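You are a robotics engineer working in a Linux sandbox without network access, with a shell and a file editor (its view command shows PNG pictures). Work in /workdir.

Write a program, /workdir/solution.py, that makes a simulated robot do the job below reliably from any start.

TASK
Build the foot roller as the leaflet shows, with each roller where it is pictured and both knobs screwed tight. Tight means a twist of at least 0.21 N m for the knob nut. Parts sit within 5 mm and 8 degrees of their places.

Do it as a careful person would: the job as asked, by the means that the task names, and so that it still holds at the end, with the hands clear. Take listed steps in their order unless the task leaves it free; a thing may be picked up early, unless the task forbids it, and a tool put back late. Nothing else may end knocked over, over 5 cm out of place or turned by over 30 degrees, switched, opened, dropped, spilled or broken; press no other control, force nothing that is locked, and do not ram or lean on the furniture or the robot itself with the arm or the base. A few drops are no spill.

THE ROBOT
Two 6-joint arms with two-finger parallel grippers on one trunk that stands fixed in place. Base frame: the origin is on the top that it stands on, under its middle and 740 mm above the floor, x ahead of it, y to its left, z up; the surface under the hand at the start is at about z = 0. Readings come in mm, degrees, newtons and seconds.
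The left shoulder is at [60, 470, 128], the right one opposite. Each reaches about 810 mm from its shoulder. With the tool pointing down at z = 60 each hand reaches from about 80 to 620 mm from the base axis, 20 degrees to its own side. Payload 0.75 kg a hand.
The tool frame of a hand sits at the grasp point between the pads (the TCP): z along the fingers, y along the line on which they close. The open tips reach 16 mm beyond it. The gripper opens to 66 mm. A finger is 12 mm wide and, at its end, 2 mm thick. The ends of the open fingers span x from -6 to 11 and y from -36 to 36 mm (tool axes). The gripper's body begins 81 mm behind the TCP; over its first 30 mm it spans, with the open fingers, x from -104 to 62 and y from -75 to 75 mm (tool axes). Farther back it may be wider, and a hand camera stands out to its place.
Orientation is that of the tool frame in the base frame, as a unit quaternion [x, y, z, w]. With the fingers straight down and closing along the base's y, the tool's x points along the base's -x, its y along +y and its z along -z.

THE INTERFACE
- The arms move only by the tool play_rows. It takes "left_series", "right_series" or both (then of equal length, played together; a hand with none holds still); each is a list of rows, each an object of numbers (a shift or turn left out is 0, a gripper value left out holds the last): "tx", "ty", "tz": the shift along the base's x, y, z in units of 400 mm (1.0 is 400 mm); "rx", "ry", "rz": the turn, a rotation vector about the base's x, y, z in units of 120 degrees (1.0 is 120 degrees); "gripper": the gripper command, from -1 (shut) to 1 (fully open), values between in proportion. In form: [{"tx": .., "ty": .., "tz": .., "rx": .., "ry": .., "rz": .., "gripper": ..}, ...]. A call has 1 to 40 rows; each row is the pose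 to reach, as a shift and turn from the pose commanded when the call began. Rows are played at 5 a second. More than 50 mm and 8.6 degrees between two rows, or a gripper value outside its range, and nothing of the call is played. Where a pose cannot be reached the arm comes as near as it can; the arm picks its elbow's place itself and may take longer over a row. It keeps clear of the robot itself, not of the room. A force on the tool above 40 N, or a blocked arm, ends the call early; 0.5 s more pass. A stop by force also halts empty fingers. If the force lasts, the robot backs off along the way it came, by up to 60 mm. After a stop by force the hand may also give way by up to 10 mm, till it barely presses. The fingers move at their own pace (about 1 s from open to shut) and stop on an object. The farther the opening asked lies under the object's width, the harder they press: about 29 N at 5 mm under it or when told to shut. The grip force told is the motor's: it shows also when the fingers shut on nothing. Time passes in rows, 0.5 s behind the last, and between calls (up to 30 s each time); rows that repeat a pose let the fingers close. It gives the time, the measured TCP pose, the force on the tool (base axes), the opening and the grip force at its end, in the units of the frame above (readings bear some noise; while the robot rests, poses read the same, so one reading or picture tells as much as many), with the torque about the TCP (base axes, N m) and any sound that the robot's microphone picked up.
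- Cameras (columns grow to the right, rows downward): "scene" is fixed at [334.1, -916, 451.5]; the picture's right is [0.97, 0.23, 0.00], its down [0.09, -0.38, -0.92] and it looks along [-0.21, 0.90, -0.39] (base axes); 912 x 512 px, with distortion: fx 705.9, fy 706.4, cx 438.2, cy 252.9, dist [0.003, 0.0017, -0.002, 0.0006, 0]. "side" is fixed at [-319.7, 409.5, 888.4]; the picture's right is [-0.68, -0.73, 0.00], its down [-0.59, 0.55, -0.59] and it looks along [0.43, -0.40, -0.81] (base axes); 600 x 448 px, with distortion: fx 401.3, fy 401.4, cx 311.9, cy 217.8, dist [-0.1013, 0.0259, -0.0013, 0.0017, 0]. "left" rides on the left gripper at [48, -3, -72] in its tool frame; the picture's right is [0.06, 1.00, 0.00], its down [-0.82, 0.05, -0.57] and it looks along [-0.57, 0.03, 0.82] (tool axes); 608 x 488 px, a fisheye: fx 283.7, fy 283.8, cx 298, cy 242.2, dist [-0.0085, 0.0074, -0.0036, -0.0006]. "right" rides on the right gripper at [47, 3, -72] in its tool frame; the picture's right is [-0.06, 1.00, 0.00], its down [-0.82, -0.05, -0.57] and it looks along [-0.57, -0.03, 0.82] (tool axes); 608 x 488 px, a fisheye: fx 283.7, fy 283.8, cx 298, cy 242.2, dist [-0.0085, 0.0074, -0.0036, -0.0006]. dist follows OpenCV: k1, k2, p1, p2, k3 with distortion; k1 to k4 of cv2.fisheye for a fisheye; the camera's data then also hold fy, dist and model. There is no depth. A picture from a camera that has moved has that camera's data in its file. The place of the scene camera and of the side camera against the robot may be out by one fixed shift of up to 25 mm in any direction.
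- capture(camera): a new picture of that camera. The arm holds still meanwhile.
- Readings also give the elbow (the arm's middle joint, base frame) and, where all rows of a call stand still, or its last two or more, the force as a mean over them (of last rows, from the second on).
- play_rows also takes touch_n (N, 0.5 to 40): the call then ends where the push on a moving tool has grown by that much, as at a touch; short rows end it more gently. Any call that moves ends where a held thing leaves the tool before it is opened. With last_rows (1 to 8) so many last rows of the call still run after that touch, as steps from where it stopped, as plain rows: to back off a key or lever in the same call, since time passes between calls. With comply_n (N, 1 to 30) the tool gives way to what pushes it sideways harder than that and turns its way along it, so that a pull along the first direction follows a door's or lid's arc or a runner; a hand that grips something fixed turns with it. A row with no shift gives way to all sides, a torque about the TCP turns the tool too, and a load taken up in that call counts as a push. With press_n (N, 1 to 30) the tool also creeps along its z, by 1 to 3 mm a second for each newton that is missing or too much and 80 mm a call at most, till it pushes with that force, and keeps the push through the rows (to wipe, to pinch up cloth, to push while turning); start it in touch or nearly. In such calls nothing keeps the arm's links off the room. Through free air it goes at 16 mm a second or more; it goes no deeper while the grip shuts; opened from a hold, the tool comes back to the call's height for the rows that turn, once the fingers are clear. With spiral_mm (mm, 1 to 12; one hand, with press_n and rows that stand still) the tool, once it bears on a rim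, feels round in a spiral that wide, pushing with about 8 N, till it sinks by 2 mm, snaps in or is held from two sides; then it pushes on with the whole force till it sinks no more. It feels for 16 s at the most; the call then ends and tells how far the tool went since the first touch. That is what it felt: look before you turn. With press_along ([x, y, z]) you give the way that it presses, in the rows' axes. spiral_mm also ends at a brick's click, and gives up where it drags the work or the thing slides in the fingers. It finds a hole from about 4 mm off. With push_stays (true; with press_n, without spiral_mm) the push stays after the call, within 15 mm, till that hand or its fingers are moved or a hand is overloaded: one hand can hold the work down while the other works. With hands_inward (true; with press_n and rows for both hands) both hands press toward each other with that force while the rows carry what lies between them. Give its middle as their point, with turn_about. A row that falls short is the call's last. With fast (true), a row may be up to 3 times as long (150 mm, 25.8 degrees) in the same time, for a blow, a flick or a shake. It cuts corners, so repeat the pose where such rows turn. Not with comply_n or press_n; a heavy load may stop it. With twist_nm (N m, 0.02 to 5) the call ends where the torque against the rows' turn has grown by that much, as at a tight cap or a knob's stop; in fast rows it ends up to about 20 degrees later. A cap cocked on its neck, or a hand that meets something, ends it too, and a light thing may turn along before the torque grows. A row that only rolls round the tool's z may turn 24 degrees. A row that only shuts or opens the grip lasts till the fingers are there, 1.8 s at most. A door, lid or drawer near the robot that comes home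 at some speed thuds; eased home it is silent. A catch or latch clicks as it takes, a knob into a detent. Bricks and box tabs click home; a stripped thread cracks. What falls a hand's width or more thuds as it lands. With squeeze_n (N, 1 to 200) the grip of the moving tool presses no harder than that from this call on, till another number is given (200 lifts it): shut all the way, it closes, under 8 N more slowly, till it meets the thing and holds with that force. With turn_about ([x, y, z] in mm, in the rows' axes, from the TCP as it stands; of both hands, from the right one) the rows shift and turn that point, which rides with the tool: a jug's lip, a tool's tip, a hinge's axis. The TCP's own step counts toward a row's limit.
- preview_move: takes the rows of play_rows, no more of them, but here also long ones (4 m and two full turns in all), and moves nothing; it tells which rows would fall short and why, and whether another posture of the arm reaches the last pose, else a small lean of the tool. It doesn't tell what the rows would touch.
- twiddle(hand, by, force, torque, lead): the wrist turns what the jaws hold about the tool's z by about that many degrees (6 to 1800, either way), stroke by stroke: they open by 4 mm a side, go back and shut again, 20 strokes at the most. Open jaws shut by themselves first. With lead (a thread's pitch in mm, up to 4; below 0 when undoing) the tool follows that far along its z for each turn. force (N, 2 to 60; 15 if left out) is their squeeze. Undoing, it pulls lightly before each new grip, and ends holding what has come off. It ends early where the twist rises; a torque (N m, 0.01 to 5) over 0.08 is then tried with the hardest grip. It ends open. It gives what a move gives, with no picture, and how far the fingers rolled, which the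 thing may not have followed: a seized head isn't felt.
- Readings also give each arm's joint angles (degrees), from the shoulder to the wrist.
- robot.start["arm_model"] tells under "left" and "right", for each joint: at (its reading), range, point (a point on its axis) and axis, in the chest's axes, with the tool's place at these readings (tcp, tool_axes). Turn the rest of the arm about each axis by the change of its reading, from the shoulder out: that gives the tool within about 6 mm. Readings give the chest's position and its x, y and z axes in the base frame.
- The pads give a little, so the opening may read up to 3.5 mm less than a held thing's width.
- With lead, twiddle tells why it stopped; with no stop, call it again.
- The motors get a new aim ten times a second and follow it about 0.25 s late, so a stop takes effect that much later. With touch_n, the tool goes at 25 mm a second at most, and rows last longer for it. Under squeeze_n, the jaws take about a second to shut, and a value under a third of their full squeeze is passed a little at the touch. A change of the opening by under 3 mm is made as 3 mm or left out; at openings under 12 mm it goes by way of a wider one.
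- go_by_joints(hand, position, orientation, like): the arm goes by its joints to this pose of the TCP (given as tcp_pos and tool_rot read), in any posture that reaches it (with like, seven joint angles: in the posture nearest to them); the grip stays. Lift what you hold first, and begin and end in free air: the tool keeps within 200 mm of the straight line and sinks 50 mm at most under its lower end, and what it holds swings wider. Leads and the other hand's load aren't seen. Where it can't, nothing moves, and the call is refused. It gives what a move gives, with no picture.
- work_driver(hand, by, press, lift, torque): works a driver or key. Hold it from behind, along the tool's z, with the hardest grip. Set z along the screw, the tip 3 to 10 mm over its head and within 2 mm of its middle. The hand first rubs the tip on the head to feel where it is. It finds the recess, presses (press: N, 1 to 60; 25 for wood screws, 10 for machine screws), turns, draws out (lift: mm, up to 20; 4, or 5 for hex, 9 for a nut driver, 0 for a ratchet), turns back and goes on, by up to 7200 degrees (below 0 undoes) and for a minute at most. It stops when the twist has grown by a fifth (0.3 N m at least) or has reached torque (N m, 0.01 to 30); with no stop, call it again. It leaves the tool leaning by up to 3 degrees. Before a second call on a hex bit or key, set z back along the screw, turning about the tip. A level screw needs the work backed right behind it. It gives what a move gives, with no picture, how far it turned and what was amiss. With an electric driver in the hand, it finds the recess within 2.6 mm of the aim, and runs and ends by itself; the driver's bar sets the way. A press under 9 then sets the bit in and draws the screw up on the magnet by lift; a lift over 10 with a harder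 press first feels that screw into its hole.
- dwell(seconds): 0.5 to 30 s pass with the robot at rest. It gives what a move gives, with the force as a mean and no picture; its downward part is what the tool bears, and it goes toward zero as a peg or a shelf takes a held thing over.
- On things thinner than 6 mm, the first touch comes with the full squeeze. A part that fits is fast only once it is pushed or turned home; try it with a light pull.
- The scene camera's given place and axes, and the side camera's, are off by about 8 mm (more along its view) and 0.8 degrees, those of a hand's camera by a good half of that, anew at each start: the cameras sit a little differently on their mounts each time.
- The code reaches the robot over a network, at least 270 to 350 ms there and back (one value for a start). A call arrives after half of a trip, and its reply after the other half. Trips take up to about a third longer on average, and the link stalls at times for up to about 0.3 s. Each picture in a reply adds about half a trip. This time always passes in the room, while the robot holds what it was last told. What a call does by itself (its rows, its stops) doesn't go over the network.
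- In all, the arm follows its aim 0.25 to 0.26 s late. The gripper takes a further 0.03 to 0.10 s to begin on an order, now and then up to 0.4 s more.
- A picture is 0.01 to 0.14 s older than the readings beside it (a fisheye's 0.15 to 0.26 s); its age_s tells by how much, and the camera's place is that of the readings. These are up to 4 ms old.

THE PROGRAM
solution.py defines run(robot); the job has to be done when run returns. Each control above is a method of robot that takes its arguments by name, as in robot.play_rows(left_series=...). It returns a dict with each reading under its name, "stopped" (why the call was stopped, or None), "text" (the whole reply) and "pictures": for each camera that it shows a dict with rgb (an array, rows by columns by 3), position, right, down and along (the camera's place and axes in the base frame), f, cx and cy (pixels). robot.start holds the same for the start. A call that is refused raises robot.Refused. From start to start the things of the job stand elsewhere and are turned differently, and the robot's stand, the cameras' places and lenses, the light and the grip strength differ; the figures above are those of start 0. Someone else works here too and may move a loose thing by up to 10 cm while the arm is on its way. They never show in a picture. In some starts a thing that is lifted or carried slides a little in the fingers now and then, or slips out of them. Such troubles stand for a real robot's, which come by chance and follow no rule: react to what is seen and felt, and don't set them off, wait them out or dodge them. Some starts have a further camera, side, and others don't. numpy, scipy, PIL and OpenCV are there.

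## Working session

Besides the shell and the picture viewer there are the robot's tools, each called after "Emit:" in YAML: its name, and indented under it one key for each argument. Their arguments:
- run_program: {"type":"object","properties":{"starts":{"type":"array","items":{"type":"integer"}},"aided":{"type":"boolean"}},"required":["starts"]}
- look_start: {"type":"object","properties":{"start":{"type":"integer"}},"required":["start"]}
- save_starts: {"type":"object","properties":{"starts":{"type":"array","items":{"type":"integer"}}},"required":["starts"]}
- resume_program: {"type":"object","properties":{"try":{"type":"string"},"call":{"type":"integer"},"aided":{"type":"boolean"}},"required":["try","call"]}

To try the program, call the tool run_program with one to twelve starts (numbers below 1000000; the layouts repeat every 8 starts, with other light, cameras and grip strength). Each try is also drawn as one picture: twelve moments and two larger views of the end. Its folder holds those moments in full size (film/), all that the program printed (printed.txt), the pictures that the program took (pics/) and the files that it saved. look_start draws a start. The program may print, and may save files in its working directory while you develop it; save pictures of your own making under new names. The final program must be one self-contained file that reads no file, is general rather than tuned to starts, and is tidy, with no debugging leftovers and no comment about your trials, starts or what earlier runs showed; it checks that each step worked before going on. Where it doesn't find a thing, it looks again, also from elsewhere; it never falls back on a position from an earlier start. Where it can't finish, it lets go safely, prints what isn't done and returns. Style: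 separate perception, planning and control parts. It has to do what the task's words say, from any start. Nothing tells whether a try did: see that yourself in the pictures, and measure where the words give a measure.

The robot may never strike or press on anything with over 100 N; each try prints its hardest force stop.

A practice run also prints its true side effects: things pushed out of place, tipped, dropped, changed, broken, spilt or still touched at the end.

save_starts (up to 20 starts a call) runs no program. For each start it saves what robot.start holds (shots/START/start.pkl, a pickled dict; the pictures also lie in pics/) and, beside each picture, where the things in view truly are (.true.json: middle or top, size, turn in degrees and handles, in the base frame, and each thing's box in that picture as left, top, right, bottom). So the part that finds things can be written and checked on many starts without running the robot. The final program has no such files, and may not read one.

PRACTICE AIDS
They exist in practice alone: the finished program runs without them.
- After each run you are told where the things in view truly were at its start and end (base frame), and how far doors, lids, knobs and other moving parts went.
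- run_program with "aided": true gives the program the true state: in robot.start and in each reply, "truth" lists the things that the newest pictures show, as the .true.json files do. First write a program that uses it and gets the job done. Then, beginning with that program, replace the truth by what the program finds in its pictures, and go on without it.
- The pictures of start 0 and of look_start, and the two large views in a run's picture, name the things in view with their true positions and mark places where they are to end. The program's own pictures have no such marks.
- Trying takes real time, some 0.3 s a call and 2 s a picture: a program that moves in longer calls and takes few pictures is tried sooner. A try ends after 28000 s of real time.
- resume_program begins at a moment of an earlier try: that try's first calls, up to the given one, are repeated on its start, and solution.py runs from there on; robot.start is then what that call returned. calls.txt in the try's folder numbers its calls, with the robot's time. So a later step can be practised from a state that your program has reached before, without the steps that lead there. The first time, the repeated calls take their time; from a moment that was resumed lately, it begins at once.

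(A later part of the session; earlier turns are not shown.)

```bash
cd /workdir; cat src/a_geometry.py src/b_parts.py src/c_camera.py
```

```text
"""Builds the foot roller: axles, rollers, top cheek and knob nuts, in the leaflet's order.

Lengths are in mm and angles in degrees.  Poses are 4 x 4 matrices in the base frame.
"""
import itertools
from collections import Counter
from dataclasses import dataclass, replace
from functools import cached_property

import cv2
import numpy as np
from scipy import ndimage, sparse
from scipy.sparse.csgraph import connected_components, dijkstra
from scipy.spatial.transform import Rotation

# ======================================================================================
# Geometry
# ======================================================================================

UP = np.array([0.0, 0.0, 1.0])
inv = np.linalg.inv
norm = np.linalg.norm


def shift(x, y, z):
    pose = np.eye(4)
    pose[:3, 3] = x, y, z
    return pose


def turn(axis, angle):
    """Turn about the x, y or z axis (0, 1 or 2)."""
    c, s = np.cos(np.radians(angle)), np.sin(np.radians(angle))
    i, j = (axis + 1) % 3, (axis + 2) % 3
    pose = np.eye(4)
    pose[i, i], pose[i, j], pose[j, i], pose[j, j] = c, -s, s, c
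    return pose


def from_vector(v):
    """Pose from a shift and a rotation vector."""
    pose = shift(*v[:3])
    pose[:3, :3] = cv2.Rodrigues(np.radians(np.asarray(v[3:6], float)))[0]
    return pose


def difference(a, b):
    """Shift and rotation vector, in base axes, that lead from pose a to pose b."""
    spin = Rotation.from_matrix(b[:3, :3] @ a[:3, :3].T).as_rotvec(degrees=True)
    return np.r_[b[:3, 3] - a[:3, 3], spin]


def moved(pose, v):
    """The pose after a shift and a turn about its own origin, both in base axes."""
    out = from_vector(v)
    out[:3, :3] = out[:3, :3] @ pose[:3, :3]
    out[:3, 3] += pose[:3, 3]
    return out


def raised(pose, height):
    return shift(0, 0, height) @ pose


def apply(pose, points):
    return np.asarray(points, float) @ pose[:3, :3].T + pose[:3, 3]


def unit(v):
    v = np.asarray(v, float)
    return v / (norm(v, axis=-1, keepdims=True) + 1e-12)


def wrap(angle, period=360.0):
    return (angle + period / 2) % period - period / 2


def heading(v):
    return np.degrees(np.arctan2(v[1], v[0]))


def angle_between(a, b):
    return np.degrees(np.arccos(np.clip(unit(a) @ unit(b), -1, 1)))


def standing(x, y, yaw=0.0, z=0.0):
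    return shift(x, y, z) @ turn(2, yaw)


def swing(a, b):
    """Rotation vector of the shortest turn that takes direction a to direction b."""
    return unit(np.cross(a, b)) * angle_between(a, b)


# ======================================================================================
# Arm kinematics
# ======================================================================================

HANDS = ("left", "right")
UPPER_ARM, ELBOW_OFFSET, FOREARM, HAND_LENGTH = 300.0, 60.0, 300.0, 199.8
JOINT_AXES = (2, 1, 1, 0, 1, 2)
JOINT_LOW = np.array([-172.0, -100.0, 16.0, -170.0, -102.0, -172.0])
JOINT_HIGH = np.array([172.0, 67.0, 175.0, 170.0, 123.5, 172.0])


class Kinematics:
    """One arm, as its readings describe it and as it truly is.

    The errors are a small shift and turn before each of the six joints and before the camera.
    """

    def __init__(self, shoulder):
        self.shoulder = np.asarray(shoulder, float)
        self.mount, self.camera_bias = np.eye(4), np.zeros(3)
        self.links = [shift(*shoulder), np.eye(4), shift(ELBOW_OFFSET, 0, UPPER_ARM) @ turn(1, -90),
                      shift(FOREARM, 0, 0), np.eye(4), turn(1, 90)]
        self.spread = np.tile([0.4, 0.4, 0.4, 0.12, 0.12, 0.12], (7, 1))
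        self.spread[0] = 2.0, 2.0, 0.4, 0.25, 0.25, 0.25
        self.spread[range(6), np.add(JOINT_AXES, 3)] = 1.5, 0.7, 0.7, 3.5, 2.5, 4.0
        self.spread[6] = 6.0, 6.0, 6.0, 0.35, 0.35, 0.35
        self.set_errors(np.zeros((7, 6)))

    def fit_mount(self, tools, cameras):
        """From pairs of stated poses: the camera's place on the tool, and its fixed shift in the base."""
        tools, cameras = np.array(tools), np.array(cameras)
        slopes = np.concatenate([np.c_[tool[:3, :3], np.eye(3)] for tool in tools])
        shifts = np.linalg.lstsq(slopes, (cameras - tools)[:, :3, 3].ravel(), rcond=None)[0]
        self.mount, self.camera_bias = shift(*shifts[:3]), shifts[3:]
        self.mount[:3, :3] = Rotation.from_matrix((inv(tools) @ cameras)[:, :3, :3]).mean().as_matrix()
        self.set_errors(self.errors)

    def set_errors(self, errors):
        self.errors = errors
        self.true_links = [link @ from_vector(e) for link, e in zip(self.links, errors)]
        self.true_mount = self.mount @ from_vector(errors[6])

    @staticmethod
    def _chain(links, q):
        pose, joints = np.eye(4), []
        for link, axis, angle in zip(links, JOINT_AXES, q):
            joints.append(pose @ link)
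            pose = joints[-1] @ turn(axis, angle)
        return joints, pose @ shift(0, 0, HAND_LENGTH)

    def read_tool(self, q):
        return self._chain(self.links, q)[1]

    def tool(self, q):
        return self._chain(self.true_links, q)[1]

    def camera(self, q):
        return self.tool(q) @ self.true_mount

    def frames(self, q):
        """True poses of the six joints and of the camera."""
        joints, tool = self._chain(self.true_links, q)
        return joints + [tool @ self.true_mount]

    def jacobian(self, q, point):
        """Shift of a point that rides on the tool, and the tool's turn, per degree of each joint."""
        joints = self.frames(q)[:6]
        axes = np.array([f[:3, a] for f, a in zip(joints, JOINT_AXES)])
        levers = point - np.array([f[:3, 3] for f in joints])
        return np.c_[np.radians(np.cross(axes, levers)), axes].T

    def error_jacobian(self, q):
        """Shift and turn of the camera per unit of each error."""
        frames = self.frames(q)
        out = np.zeros((6, 7, 6))
        for k, f in enumerate(frames):
            out[:3, k, :3] = out[3:, k, 3:] = f[:3, :3]
            out[:3, k, 3:] = np.radians(np.cross(f[:3, :3].T, frames[6][:3, 3] - f[:3, 3])).T
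        return out.reshape(6, -1)

    def read_joints(self, pose):
        """Joint angles at which the tool reads as this pose; None if it is out of reach."""
        wrist = pose[:3, 3] - HAND_LENGTH * pose[:3, 2] - self.shoulder
        span, upper = norm(wrist), np.hypot(UPPER_ARM, ELBOW_OFFSET)
        if not 20 < span < upper + FOREARM:
            return None
        bend = np.arctan2(ELBOW_OFFSET, UPPER_ARM)
        lift = np.arccos((upper ** 2 + span ** 2 - FOREARM ** 2) / (2 * upper * span))
        fold = np.arccos((upper ** 2 + FOREARM ** 2 - span ** 2) / (2 * upper * FOREARM))
        arm = np.degrees([np.arctan2(wrist[1], wrist[0]),
                          np.arctan2(norm(wrist[:2]), wrist[2]) - lift - bend, np.pi - fold + bend])
        rest = (turn(2, arm[0]) @ turn(1, arm[1] + arm[2] - 90)).T @ pose
        roll = heading([-rest[2, 2], rest[1, 2]])
        pitch = np.degrees(np.arccos(np.clip(rest[0, 2], -1, 1)))
        rest = (turn(0, roll) @ turn(1, pitch + 90)).T @ rest
        return np.r_[arm, roll, pitch, heading(rest[:2, 0])]

    def joints(self, pose, rounds=3):
        """Joint angles that truly put the tool at this pose; None if it is out of reach."""
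        offsets = self.errors[range(6), np.add(JOINT_AXES, 3)]
        aim = pose
        for k in range(rounds):
            q = self.read_joints(aim)
            if q is None:
                return None
            q = q - offsets
            if k < rounds - 1:
                aim = aim @ inv(self.tool(q)) @ pose
        return q


def pointing_down(point, yaw, lean=0.0, roll=0.0):
    """Tool pose with the camera looking toward yaw and the fingers leaning that way by lean."""
    return shift(*point) @ turn(2, yaw) @ turn(0, roll) @ turn(1, 180 - lean)


# ======================================================================================
# The kit and its leaflet
# ======================================================================================


@dataclass(frozen=True)
class Piece:
    """A convex solid: a core rectangle, grown by a radius, between two heights."""

    radius: float
    low: float
    high: float
    centre: tuple = (0.0, 0.0)
    core: tuple = (0.0, 0.0)
    colour: str = "steel"
    bevel: float = 0.0
    rough: float = 0.1
    corners: int = 32

    @cached_property
    def points(self):
        angles = (np.arange(self.corners) + 0.5) * 2 * np.pi / self.corners
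        ring = np.c_[np.cos(angles), np.sin(angles)]
        levels = ((self.bevel, self.low), (0, self.low + self.bevel),
                  (0, self.high - self.bevel), (self.bevel, self.high))
        return np.concatenate([np.c_[self.centre + np.sign(ring) * self.core + ring * (self.radius - cut),
                                     np.full(len(ring), z)] for cut, z in levels])


@dataclass(frozen=True)
class Hole:
    """The countersunk mouth of a hole, facing up (1) or down (-1)."""

    centre: tuple
    radius: float
    mouth: float
    facing: int = 1


@dataclass(frozen=True, eq=False)
class Kind:
    """A kind of thing: its width in the grip, and the turns (axis, angle) that it may fall over by."""

    name: str
    pieces: tuple
    holes: tuple = ()
    width: float = 0.0
    tumbles: tuple = ()

    @property
    def height(self):
        return max(piece.high for piece in self.pieces)

    @property
    def colour(self):
        return self.pieces[0].colour


@dataclass(eq=False)
class Thing:
    """A thing in the room.  Its origin is the middle of its foot as it stands upright."""

    kind: Kind
    pose: np.ndarray
    carrier: "Thing" = None

    @property
    def foot(self):
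        return self.pose[:3, 3]

    @property
    def axis(self):
        return self.pose[:3, 2]

    @property
    def middle(self):
        return self.foot + self.axis * self.kind.height / 2

    @property
    def top(self):
        return self.foot + self.axis * self.kind.height


def roller(name, colour, height, radius, rough):
    return Kind(name, (Piece(radius, 0, height, colour=colour, bevel=2.7, rough=rough),),
                (Hole((0, 0, height), 6.55, 8.1), Hole((0, 0, 0), 6.55, 8.1, -1)), 37.0, ((1, 90),))


# In the axes of the frame and of the cheek, the green label faces -y and x runs from left to right.
SOCKETS = ((-51.8, 8.7), (0.0, 8.7), (51.8, 8.7))
STUDS = ((-96.7, -6.1), (96.7, -6.1))
RACK_SOCKETS = ((-46.0, 0.0), (0.0, 0.0), (46.0, 0.0))
SOCKET_FLOOR, BOARD_TOP, SHOULDER, STUD_TOP = 5.0, 20.0, 131.0, 163.0

BOARD = Piece(10.7, 0, BOARD_TOP, core=(103.9, 13.2), colour="wood", bevel=0.8)
FRAME = Kind("frame", (BOARD, *(Piece(6, BOARD_TOP, SHOULDER, at, bevel=0.5) for at in STUDS),
                       *(Piece(3, SHOULDER, STUD_TOP, at, bevel=0.7) for at in STUDS)),
             tuple(Hole((*at, BOARD_TOP), 6.3, 8.0) for at in SOCKETS))
CHEEK = Kind("top cheek", (BOARD,), (*(Hole((*at, BOARD_TOP), 3.3, 5.3) for at in STUDS),
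                                     *(Hole((*at, 0), 3.3, 5.3, -1) for at in STUDS),
                                     *(Hole((*at, 0), 6.3, 8.0, -1) for at in SOCKETS)),
             48.0, ((0, 180), (0, 90), (0, -90)))
RACK = Kind("rack", (Piece(4, 0, 28, core=(66, 20), colour="yellow", bevel=1.0),))
AXLE = Kind("axle", (Piece(6, 0, 136, bevel=2.0),), (), 12.0, ((1, 90),))
NUT = Kind("knob nut", (Piece(16.5, 12, 25.4, colour="grey", bevel=2.2, rough=0.5, corners=6),
                        Piece(8.25, 0, 12, colour="grey")), (), 28.0, ((1, 180), (1, 90), (1, 64)))
RIBBED = roller("ribbed roller", "wood", 27, 18.6, 0.4)
KNOBBED = roller("knobbed roller", "brown", 27, 17.9, 0.9)
LONG = roller("long roller", "red", 54, 18.3, 0.4)
ROLLERS = (RIBBED, KNOBBED, LONG)
LEAFLET = Kind("leaflet", (Piece(0.5, -1, 0, (0, 149), (209.5, 148.5), rough=0.5, corners=4),))
LEAFLET_SLOPE = 60.0
LAID_OUT = {FRAME: 1, RACK: 1, CHEEK: 1, RIBBED: 4, KNOBBED: 4, LONG: 2, NUT: 2}

# Steps 3 to 6 of the leaflet: which roller goes on which axle (left, middle, right).
ROLLER_STEPS = (((0, RIBBED), (1, LONG), (2, KNOBBED)), ((0, KNOBBED), (2, RIBBED)),
                ((0, RIBBED), (1, LONG), (2, KNOBBED)), ((0, KNOBBED), (2, RIBBED)))


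class Solids:
    """The pieces of several things, for asking about distances and lines of sight."""

    def __init__(self, things):
        pairs = [(thing, piece) for thing in things for piece in thing.kind.pieces]
        self.frames = np.array([inv(t.pose @ shift(*p.centre, (p.low + p.high) / 2)) for t, p in pairs])
        self.core = np.array([p.core for _, p in pairs])[:, None]
        self.radius = np.array([p.radius for _, p in pairs])[:, None]
        self.half = np.array([(p.high - p.low) / 2 for _, p in pairs])[:, None]

    def _local(self, points):
        return points @ self.frames[:, :3, :3].transpose(0, 2, 1) + self.frames[:, None, :3, 3]

    def distance(self, points):
        """Each point's distance from the nearest piece; below zero inside one."""
        local = np.abs(self._local(points))
        flat = np.maximum(local[..., :2] - self.core, 0)
        side, over = np.hypot(flat[..., 0], flat[..., 1]) - self.radius, local[..., 2] - self.half
        return (np.hypot(np.maximum(side, 0), np.maximum(over, 0))
                + np.minimum(np.maximum(side, over), 0)).min(0)

    def hide(self, points, eye, margin):
        """For each piece, grown by a margin, the points that it hides from the eye."""
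        start = self._local(points)
        way = self._local(eye[None]) - start + 1e-9
        radius = self.radius + margin
        box = np.concatenate([self.core + radius[..., None], self.half[..., None] + margin], axis=-1)
        one, two = (-box - start) / way, (box - start) / way
        enter, leave = np.minimum(one, two).max(-1).clip(0), np.maximum(one, two).min(-1).clip(None, 1)
        nearest = np.clip(-(start * way)[..., :2].sum(-1) / (way ** 2)[..., :2].sum(-1), enter, leave)
        inside = False
        for share in (nearest, (enter + leave) / 2):
            flat = np.abs(start + way * share[..., None])[..., :2] - self.core
            inside = inside | (norm(np.maximum(flat, 0), axis=-1) < radius)
        return inside & (enter < leave)


# ======================================================================================
# Perception: pictures
# ======================================================================================

# A finger as two convex parts, each given by sections (z, least x, most x, thickness) in tool axes.
FINGER = (((16, -6, 6, 2), (-45, -20, 23.5, 19)), ((-45, -22, 23.5, 45), (-81, -22, 26, 45)))
FIELD_OF_VIEW = 58.5


def silhouette(points, eye):
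    """The corners, in order, of the outline of a convex set of points as seen from the eye."""
    rays = unit(points - eye)
    middle = unit(rays.max(0) + rays.min(0))
    side = unit(np.cross(middle, np.eye(3)[np.abs(middle).argmin()]))
    flat = rays @ np.c_[side, np.cross(middle, side)] / np.maximum(rays @ middle, 0.02)[:, None]
    return points[cv2.convexHull(flat.astype(np.float32), returnPoints=False)[:, 0]]


def disc(radius):
    return cv2.getStructuringElement(cv2.MORPH_ELLIPSE, (2 * radius + 1,) * 2)


class View:
    """A picture from a hand camera, with the arm's joint angles at which it was taken."""

    def __init__(self, picture, hand, kinematics, opening):
        self.rgb = np.ascontiguousarray(picture["rgb"])
        self.focal = np.array([picture["f"], picture["fy"]])
        self.centre = np.array([picture["cx"], picture["cy"]])
        self.lens = np.r_[np.asarray(picture["dist"], float)[::-1], 1.0]
        self.hand, self.kinematics, self.opening = hand, kinematics, opening
        tool = shift(*-kinematics.camera_bias) @ stated_camera(picture) @ inv(kinematics.mount)
        self.q = kinematics.read_joints(tool)
        self.update()

    def update(self):
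        self.pose = self.kinematics.camera(self.q)
        self.tool = self.kinematics.tool(self.q)
        vars(self).pop("free", None)

    @cached_property
    def free(self):
        """Mask of the pixels that show the room rather than the fingers or the lens's rim."""
        mask = np.zeros(self.rgb.shape[:2], np.uint8)
        radius = int(np.radians(FIELD_OF_VIEW) * self.focal[0])
        cv2.circle(mask, self.centre.astype(int), radius, 1, -1)
        mask[:2] = mask[:, :2] = mask[:, -2:] = mask[-50:] = 0
        for side, sections in itertools.product((-1, 1), FINGER):
            corners = [(x, side * (self.opening / 2 + y), z)
                       for z, *span, thick in sections for x in span for y in (0, thick)]
            corners = silhouette(apply(self.tool, corners), self.eye)
            outline = np.linspace(corners, np.roll(corners, -1, axis=0), 8, axis=1).reshape(-1, 3)
            cv2.fillPoly(mask, [self.project(outline).round().astype(np.int32)], 0)
        return cv2.erode(mask, disc(3))

    @property
    def eye(self):
        return self.pose[:3, 3]

    def project_local(self, p):
        radius = np.hypot(p[..., 0], p[..., 1]) + 1e-12
        angle = np.arctan2(radius, p[..., 2])
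        scale = angle * np.polyval(self.lens, np.minimum(angle, 1.5) ** 2) / radius
        return p[..., :2] * scale[..., None] * self.focal + self.centre

    def project(self, points):
        return self.project_local((np.asarray(points, float) - self.eye) @ self.pose[:3, :3])

    def local_rays(self, pixels):
        flat = (np.asarray(pixels, float) - self.centre) / self.focal
        angle = bent = norm(flat, axis=-1, keepdims=True) + 1e-12
        for _ in range(5):
            angle = bent / np.polyval(self.lens, angle ** 2)
        return np.concatenate([flat / bent * np.sin(angle), np.cos(angle)], axis=-1)

    def rays(self, pixels):
        return self.local_rays(pixels) @ self.pose[:3, :3].T

    def on_level(self, pixels, z):
        """Where the rays through these pixels meet the level plane at height z."""
        rays = self.rays(pixels)
        return self.eye + rays * (z - self.eye[2]) / np.minimum(rays[..., 2:], -1e-3)


def stated_camera(picture):
    left, _, right = np.linalg.svd(np.array([picture[k] for k in ("right", "down", "along")]).T)
    pose = shift(*picture["position"])
    pose[:3, :3] = left @ right
    return pose


def stated_tool(reply, hand):
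    pose = shift(*reply[hand + "_tcp_pos"])
    pose[:3, :3] = Rotation.from_quat(reply[hand + "_tool_rot"]).as_matrix()
    return pose


def make_kinematics(start, hand):
    return Kinematics(np.add(start["arm_model"][hand]["point"][1], np.round(start["chest position"])))
```

```bash
cd /workdir; cat src/m_arm.py src/p_job.py
```

```text
# ======================================================================================
# Control: one arm
# ======================================================================================


class Slipped(Trouble):
    """The held part has left the fingers."""


class Arm:
    """Moves a hand to true poses, allowing for the joints' sag and friction."""

    def __init__(self, robot, hand, kinematics):
        self.robot, self.hand, self.kinematics = robot, hand, kinematics
        self.load = self.grip = None
        self.take_readings(robot.start)
        self.forget_aim()

    def take_readings(self, reply):
        self.reply = reply
        self.q = self.kinematics.read_joints(stated_tool(reply, self.hand))
        self.opening = reply[self.hand + "_opening"]
        self.force = np.array(reply.get(self.hand + "_mean force", reply[self.hand + "_force"]))
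        if self.load is not None:
            self.load.pose = self.pose @ self.grip

    def forget_aim(self):
        self.aim = self.q - self._sag_and_friction(self.q)[0]

    @property
    def pose(self):
        return self.kinematics.tool(self.q)

    @property
    def pushing(self):
        return norm(self.force) > 11

    @staticmethod
    def _sag_and_friction(q):
        """How far each joint hangs from its aim, and how far friction lets it trail either way."""
        slope = np.radians(q[1] + q[2] - 90)
        load = (0.64 * np.sin(np.radians(q[1] + 11.3)) + 0.39 * np.cos(slope)
                + 0.07 * np.cos(slope + np.radians(q[4])))
        return (np.array([0, 0.17 + 1.77 * load, 0.27, 0, 0.08, 0]),
                np.array([0.17, 0.54 + 0.8 * abs(load), 0.36, 0.15, 0.2, 0.18]))

    def play(self, aims, opening=None, **options):
        start = self.kinematics.read_tool(self.aim)
        rows = []
        for aim in aims:
            step = difference(start, self.kinematics.read_tool(aim)) / np.repeat([400, 120], 3)
            rows.append(dict(zip(("tx", "ty", "tz", "rx", "ry", "rz"), map(float, step))))
            if opening is not None:
                rows[-1]["gripper"] = float(np.clip(2 * opening / FULL_OPENING - 1, -1, 1))
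        self.take_readings(self.robot.play_rows(**{self.hand + "_series": rows}, **options))
        self.aim = np.array(aims[-1])
        if self.reply["stopped"]:
            self.forget_aim()
        if self.load is not None and self.opening < self.load.kind.width - 7:
            raise Slipped(f"the {self.load.kind.name} slipped out of the fingers")

    def follow(self, path, lead=0, rest=1, touching=False):
        """Play joint angles, one set a row.  In free air, learn from where the joints come to rest."""
        sag, friction = self._sag_and_friction(self.q)
        before = last = self.q
        slack = (self.aim - self.q + sag) / friction
        aims = []
        for q in path:
            slack = np.clip(slack + (q - last) / 0.03, -1, 1)
            if not aims:
                aims += [last - sag + friction * slack * 0.9] * lead
            sag, friction = self._sag_and_friction(q)
            aims.append(q - sag + friction * slack)
            last = q
        aims += aims[-1:] * rest
        for k in range(0, len(aims), 40):
            self.play(aims[k:k + 40])
            if self.reply["stopped"]:
                reason = self.reply["stopped"]
                self.play([self.aim] * 3)
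                raise Trouble(f"the {self.hand} arm was stopped: {reason}")
        if not touching and not self.pushing:
            sag, friction = self._sag_and_friction(self.q)
            slid = (np.abs(self.q - before) > 0.12) & (np.abs(slack) == 1)
            self.aim += 0.7 * slid * (self.q - last)
            self.aim = np.clip(self.aim, self.q - sag - friction - 0.2, self.q - sag + friction + 0.2)

    @staticmethod
    def _eased(length):
        """Shares of a way that is so many full steps long, easing in and out."""
        count = int(np.ceil(1.4 * max(length, 1)))
        shares = np.arange(1, count + 1) / count
        return shares - 0.4 * np.sin(2 * np.pi * shares) / (2 * np.pi)

    def move(self, goal, step=25.0, **options):
        """Go along a straight line, by at most one step a row."""
        start = self.pose
        way = difference(start, goal)
        shares = self._eased(max(norm(way[:3]) / step, norm(way[3:]) / 5.0))
        path = [self.kinematics.joints(moved(start, way * share)) for share in shares]
        if any(q is None for q in path):
            raise Trouble("the way is out of reach")
        self.follow(path, **options)

    def travel(self, route):
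        """Go through these postures, joint by joint in proportion."""
        fine = np.concatenate([np.linspace(a, b, 25) for a, b in zip(route, route[1:])])
        poses = [self.kinematics.read_tool(q) for q in fine]
        ways = np.array([difference(a, b) for a, b in zip(poses, poses[1:])])
        run = np.r_[0, np.cumsum(np.maximum(norm(ways[:, :3], axis=1) / 32, norm(ways[:, 3:], axis=1) / 6))]
        stops = self._eased(run[-1]) * run[-1]
        self.follow(np.array([np.interp(stops, run, joint) for joint in fine.T]).T, rest=2)

    def settle(self, goal, point=(0, 0, 0), across=0.7, height=1.5, tilt=0.9, spin=3.0, tries=6):
        """Bring a point of the tool to where the goal pose has it, moving as few joints as will do."""
        limits = np.array([across, across, height, tilt, tilt, spin])
        for attempt in range(tries + 1):
            spot = apply(self.pose, point)
            miss = np.r_[apply(goal, point) - spot, difference(self.pose, goal)[3:]] / limits
            if max(norm(miss[:2]), abs(miss[2]), norm(miss[3:5]), abs(miss[5])) < 1:
                return True
            if attempt == tries or self.pushing or (attempt and "out of reach" in self.reply["text"]):
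                return False
            self.follow([self.q + self._best_step(self.kinematics.jacobian(self.q, spot) / limits[:, None], miss)])

    @staticmethod
    def _best_step(slopes, miss):
        """Joints stick and slip, so each either stays or makes a step that is worth its scatter."""
        best, best_cost = np.zeros(6), np.inf
        for chosen in itertools.product((False, True), repeat=6):
            if any(chosen):
                part = slopes[:, chosen]
                step = np.linalg.lstsq(part, miss, rcond=None)[0]
                step = np.sign(step) * np.clip(np.abs(step), 0.2, 3.0)
                cost = np.sum((part @ step - miss) ** 2) + np.sum((0.1 * part) ** 2)
                if cost < best_cost:
                    best, best_cost = np.zeros(6), cost
                    best[list(chosen)] = step
        return best

    def set_opening(self, opening):
        self.play([self.aim] * 2, opening)

    def picture(self):
        return self.robot.capture(camera=self.hand)["pictures"][self.hand]

    def look(self):
        view = View(self.picture(), self.hand, self.kinematics, self.opening)
        self.q = view.q
        if self.load is not None:
            self.load.pose = self.pose @ self.grip
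        return view


# ======================================================================================
# Control: handling the parts
# ======================================================================================


class Hands:
    """Looks for parts, picks them up and puts them down, with one arm at work at a time."""

    def __init__(self, robot):
        self.kinematics = {hand: make_kinematics(robot.start, hand) for hand in HANDS}
        self.arms = {hand: Arm(robot, hand, self.kinematics[hand]) for hand in HANDS}
        self.arm = self.arms[HANDS[0]]
        self.scene = Scene()

    def room(self, without=(), loaded=True):
        arm = self.arm
        things = [thing for thing in self.scene.things if thing not in without]
        load = arm.load.kind if loaded and arm.load else None
        return Room(arm.kinematics, things, arm.opening, load, arm.grip)

    def go(self, pose):
        room = self.room()
        goal = room.joints(pose)
        if goal is None:
            raise Trouble("a pose is out of reach")
        self.arm.travel(room.route(self.arm.q, goal))

    def rise(self, height, step=20.0):
        """Go straight up, as far as reach allows."""
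        arm, room = self.arm, self.room()
        for way in np.arange(height, 2, -8):
            q = arm.kinematics.joints(raised(arm.pose, way))
            if q is not None and room.span(q) < LONGEST_SPAN + 5 and q[4] < JOINT_HIGH[4] - 2:
                arm.move(raised(arm.pose, way), step, lead=1)
                return

    def park(self):
        self.go(survey_pose(self.arm.kinematics, *AT_REST))

    def use(self, hand):
        if self.arm.hand != hand:
            self.park()
            self.arm = self.arms[hand]

    def survey(self):
        """Picture the table from many sides, calibrate the arms from that and find the things."""
        calibration, views = Calibration(self.kinematics), []

        def visit(arm, *spot):
            arm.travel([arm.q, arm.kinematics.joints(survey_pose(arm.kinematics, *spot))])

        for arm in self.arms.values():
            arm.travel([arm.q, arm.q - (0, max(285 - arm.pose[2, 3], 5) / 7, 0, 0, 0, 0)])
            visit(arm, *AT_REST)
        for variation in ((0, 0, 0, 0, 0, 0), (-20, -8, 15, 25, 4, 0), (10, -15, 5, -25, 8, 0)):
            for arm in self.arms.values():
                tools, pictures = [], []
                for spot in SURVEY:
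                    visit(arm, *np.add(spot, variation))
                    tools.append(stated_tool(arm.reply, arm.hand))
                    pictures.append(arm.picture())
                visit(arm, *AT_REST)
                if not any(variation):
                    arm.kinematics.fit_mount(tools, [stated_camera(picture) for picture in pictures])
                for picture in pictures:
                    views.append(View(picture, arm.hand, arm.kinematics, arm.opening))
                    calibration.add(views[-1])
            if calibration.solve():
                self.scene = Scene()
                self.scene.take_stock(views[-2 * len(SURVEY):], fallen=False)
                if not +self.scene.missing:
                    return
        if not self.scene.all_of(FRAME):
            raise Trouble("the frame was not found")

    def search(self, near):
        """Look for what is missing, first around where it was, then all over the table."""
        spots = [(hand, survey_pose(self.kinematics[hand], *spot)) for hand in HANDS for spot in SURVEY]
        spots.sort(key=lambda spot: norm(spot[1][:2, 3] - near[:2]))
        for group in (spots[:4], spots[:12], spots):
            views = []
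            for hand, pose in sorted(group, key=lambda spot: (spot[0] != self.arm.hand, abs(spot[1][1, 3]))):
                self.use(hand)
                if self.arm.opening < FULL_OPENING - 4:
                    self.arm.set_opening(FULL_OPENING)
                self.go(pose)
                views.append(self.arm.look())
            self.scene.review(views)
            if not +self.scene.missing:
                return

    def sight(self, thing, first):
        """Look at a part that is to be picked up; it must still be about where it was."""
        before, view = thing.pose, self.arm.look()
        if first:
            self.scene.review([view])
        seen = thing in self.scene.things and self.scene.track(thing.carrier or thing, [view])
        if thing.carrier:
            seen = self.scene.track_axle(thing, [view])
        if not seen:
            if thing in self.scene.things and not thing.carrier:
                self.scene.lose(thing)
            raise Trouble(f"the {thing.kind.name} is not where it was")
        if norm(difference(before, thing.pose)[:3]) > 10:
            raise Trouble(f"the {thing.kind.name} has been moved")

    def pick(self, grasp):
        self.use(grasp.hand)
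        arm, thing = self.arm, grasp.thing
        grip = inv(grasp.pose) @ thing.pose
        arm.set_opening(grasp.opening)
        self.go(self.room([thing]).highest(grasp.entry @ grasp.pose, max(200 - grasp.pose[2, 3], 85)))
        self.sight(thing, first=True)
        crown = max(apply(thing.pose, piece.points)[:, 2].max() for piece in thing.kind.pieces)
        over = crown + 30 - grasp.pose[2, 3]
        arm.move(grasp.entry @ raised(thing.pose @ inv(grip), over), rest=2)
        self.sight(thing, first=False)
        pose = thing.pose @ inv(grip)
        arm.settle(grasp.entry @ raised(pose, over), across=1.6, height=5, tilt=1.2, spin=1.5, tries=3)
        arm.move(grasp.entry @ raised(pose, 1.5), 9, lead=1)
        if grasp.entry[:3, 3].any():
            arm.move(pose, 4, lead=1)
        arm.settle(pose, across=1.3, height=1.8, tilt=1.2, spin=1.5, tries=4)
        miss = apply(inv(arm.pose), pose[:3, 3])
        if norm(miss) < 7 + 0.4 * norm(grasp.entry[:3, 3]):
            arm.set_opening(0)
        if abs(arm.opening - thing.kind.width) > 4.5:
            arm.set_opening(grasp.opening)
            self.rise(over + 20)
            raise Trouble(f"the {thing.kind.name} was not gripped")
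        self.scene.things.remove(thing)
        thing.carrier = None
        arm.load, arm.grip = thing, shift(miss[0], 0, miss[2]) @ grip
        arm.move(grasp.entry @ raised(arm.pose, 32), 6, lead=1)
        self.rise(ABOVE_ALL - thing.foot[2])
        self.check_grip(arm.look())

    def check_grip(self, view):
        arm = self.arm
        seen = self.scene.track_held(arm.load, view)
        arm.grip = inv(view.tool) @ arm.load.pose
        return seen

    def release(self):
        """Let go of the held part and lift the fingers off it."""
        arm, thing = self.arm, self.arm.load
        arm.follow([arm.q], touching=True)
        arm.load = None
        arm.set_opening(thing.kind.width + 10)
        self.scene.things.append(thing)
        self.rise(max(thing.top[2] + 22 - arm.pose[2, 3], 15), 8)
        return thing

    def note_slip(self):
        thing, self.arm.load = self.arm.load, None
        self.scene.missing[thing.kind] += 1
        self.search(thing.foot)


# ======================================================================================
# Control: the assembly
# ======================================================================================


class Builder(Hands):
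    """Fills the leaflet's places one by one."""

    def __init__(self, robot):
        super().__init__(robot)
        self.robot = robot
        self.places = leaflet_places()

    def axle_of(self, place):
        return next(p.part for p in self.places if p.kind is AXLE and p.foot[:2] == place.foot[:2])

    def level(self):
        """Height of the held part's foot over the frame's."""
        return self.arm.load.foot[2] - self.scene.frame.foot[2]

    def target(self, place, spin, height):
        """The tool's pose that has the held part in line with its place, at this height."""
        pose = place.pose(self.scene.frame, height, spin)
        if place.kind in ROLLERS:
            axle = self.axle_of(place)
            pose[:3, 3] = axle.foot + axle.axis * (height - SOCKET_FLOOR)
        return pose @ inv(self.arm.grip)

    def approach(self, place):
        """Carry the held part to where the camera sees its place, and measure both."""
        arm, scene = self.arm, self.scene
        for _ in range(4):
            delivery = choose_delivery(arm.kinematics, scene.things, scene.frame, place, arm.grip)
            if delivery.pose is None:
                raise Trouble(f"the place of the {place.name} cannot be reached with this grip")
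            room = self.room()
            hover = hover_pose(room, delivery.pose, place.kind)
            if place.kind is AXLE and norm(hover[:2, 3] - arm.pose[:2, 3]) > 15:
                self.go(room.highest(hover, 115))
                if not self.measure_frame(arm.look(), 10):
                    continue
                arm.move(hover, 18, rest=2)
            else:
                self.go(hover)
            view = arm.look()
            if not self.measure_frame(view, 10):
                continue
            if place.kind in ROLLERS:
                scene.track_axle(self.axle_of(place), [view])
            tool = self.target(place, delivery.spin, HANDLING[place.kind].mouth)
            if norm(difference(tool, delivery.pose)) < 9:
                return delivery
        raise Trouble("the frame was not seen clearly")

    def measure_frame(self, view, leeway):
        """Measure the held part and the frame; True if the frame is about where it was."""
        frame, before = self.scene.frame, self.scene.frame.pose
        load = [self.arm.load] if self.arm.load else []
        if load:
            self.check_grip(view)
        self.scene.things += load
        seen = self.scene.track(frame, [view]) or self.scene.relocate(frame, [view])
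        self.scene.things = [thing for thing in self.scene.things if thing not in load]
        return seen and norm(difference(before, frame.pose)) < leeway

    def line_up(self, place, spin):
        """Bring the held part just over the mouth of its place."""
        arm, height = self.arm, HANDLING[place.kind].mouth + 7
        if place.kind is not AXLE:
            arm.move(self.target(place, spin, max(self.level() - 15, height + 5)), 15)
        for _ in range(4):
            goal = self.target(place, spin, height)
            if norm(difference(arm.pose, goal)) > 4:
                arm.move(goal, 8)
            arm.settle(goal, arm.grip[:3, 3], height=2, spin=0.35 if place.kind is CHEEK else 3)
            if arm.pushing:
                self.rise(15, 6)
            self.check_grip(arm.look())
            miss = (self.target(place, spin, height) @ arm.grip)[:3, 3] - arm.load.foot
            if norm(miss[:2]) < 1.3 and abs(miss[2]) < 4:
                return

    def insert(self, place):
        """Bring the held part down into or onto its place; it is still held afterward."""
        arm, mouth = self.arm, HANDLING[place.kind].mouth
        for _ in range(4):
            delivery = self.approach(place)
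            self.line_up(place, delivery.spin)
            arm.move(self.target(place, delivery.spin, mouth - 13), 3, lead=1, touching=True)
            if self.level() < mouth - 6:
                arm.move(self.target(place, delivery.spin, delivery.height), 6, touching=True)
                self.check_grip(arm.look())
                if self.level() < mouth - 8:
                    return
            arm.follow([arm.q], touching=True)
            self.rise(mouth + 25 - self.level(), 6)
        raise Trouble(f"the {place.name} does not go into place")

    def screw(self, place):
        arm = self.arm
        delivery = self.approach(place)
        self.line_up(place, delivery.spin)
        arm.move(self.target(place, delivery.spin, STUD_TOP - 6), 2.5, lead=1, touching=True)
        arm.look()
        arm.load = None
        for _ in range(5):
            arm.take_readings(self.robot.twiddle(hand=arm.hand, by=1800, force=15, torque=0.35, lead=1.0))
            arm.forget_aim()
            arm.look()
        raise SystemExit

    def fill(self, place):
        if self.arm.load is None:
            if not self.scene.unused(place.kind):
                self.search(self.arm.pose[:3, 3])
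            grasp = choose_fetch(self.kinematics, self.scene, place)
            if grasp.pose is None:
                raise Trouble(f"no {place.kind.name} can be fetched")
            self.pick(grasp)
        if place.kind is NUT:
            self.screw(place)
        else:
            self.insert(place)
        place.part = self.release()
        place.part.pose, place.part.carrier = place.pose(self.scene.frame, place.foot[2]), self.scene.frame
        self.rise(205 - self.arm.pose[2, 3])
        view = self.arm.look()
        self.measure_frame(view, 10)
        if place.kind is AXLE:
            self.scene.track_axle(place.part, [view])
        place.done = True

    def build(self):
        self.survey()
        for place in self.places:
            for attempt in range(4):
                try:
                    self.fill(place)
                    break
                except Slipped as trouble:
                    print(trouble)
                    self.note_slip()
                except Trouble as trouble:
                    print(trouble)
            else:
                return


def run(robot):
    Builder(robot).build()
```

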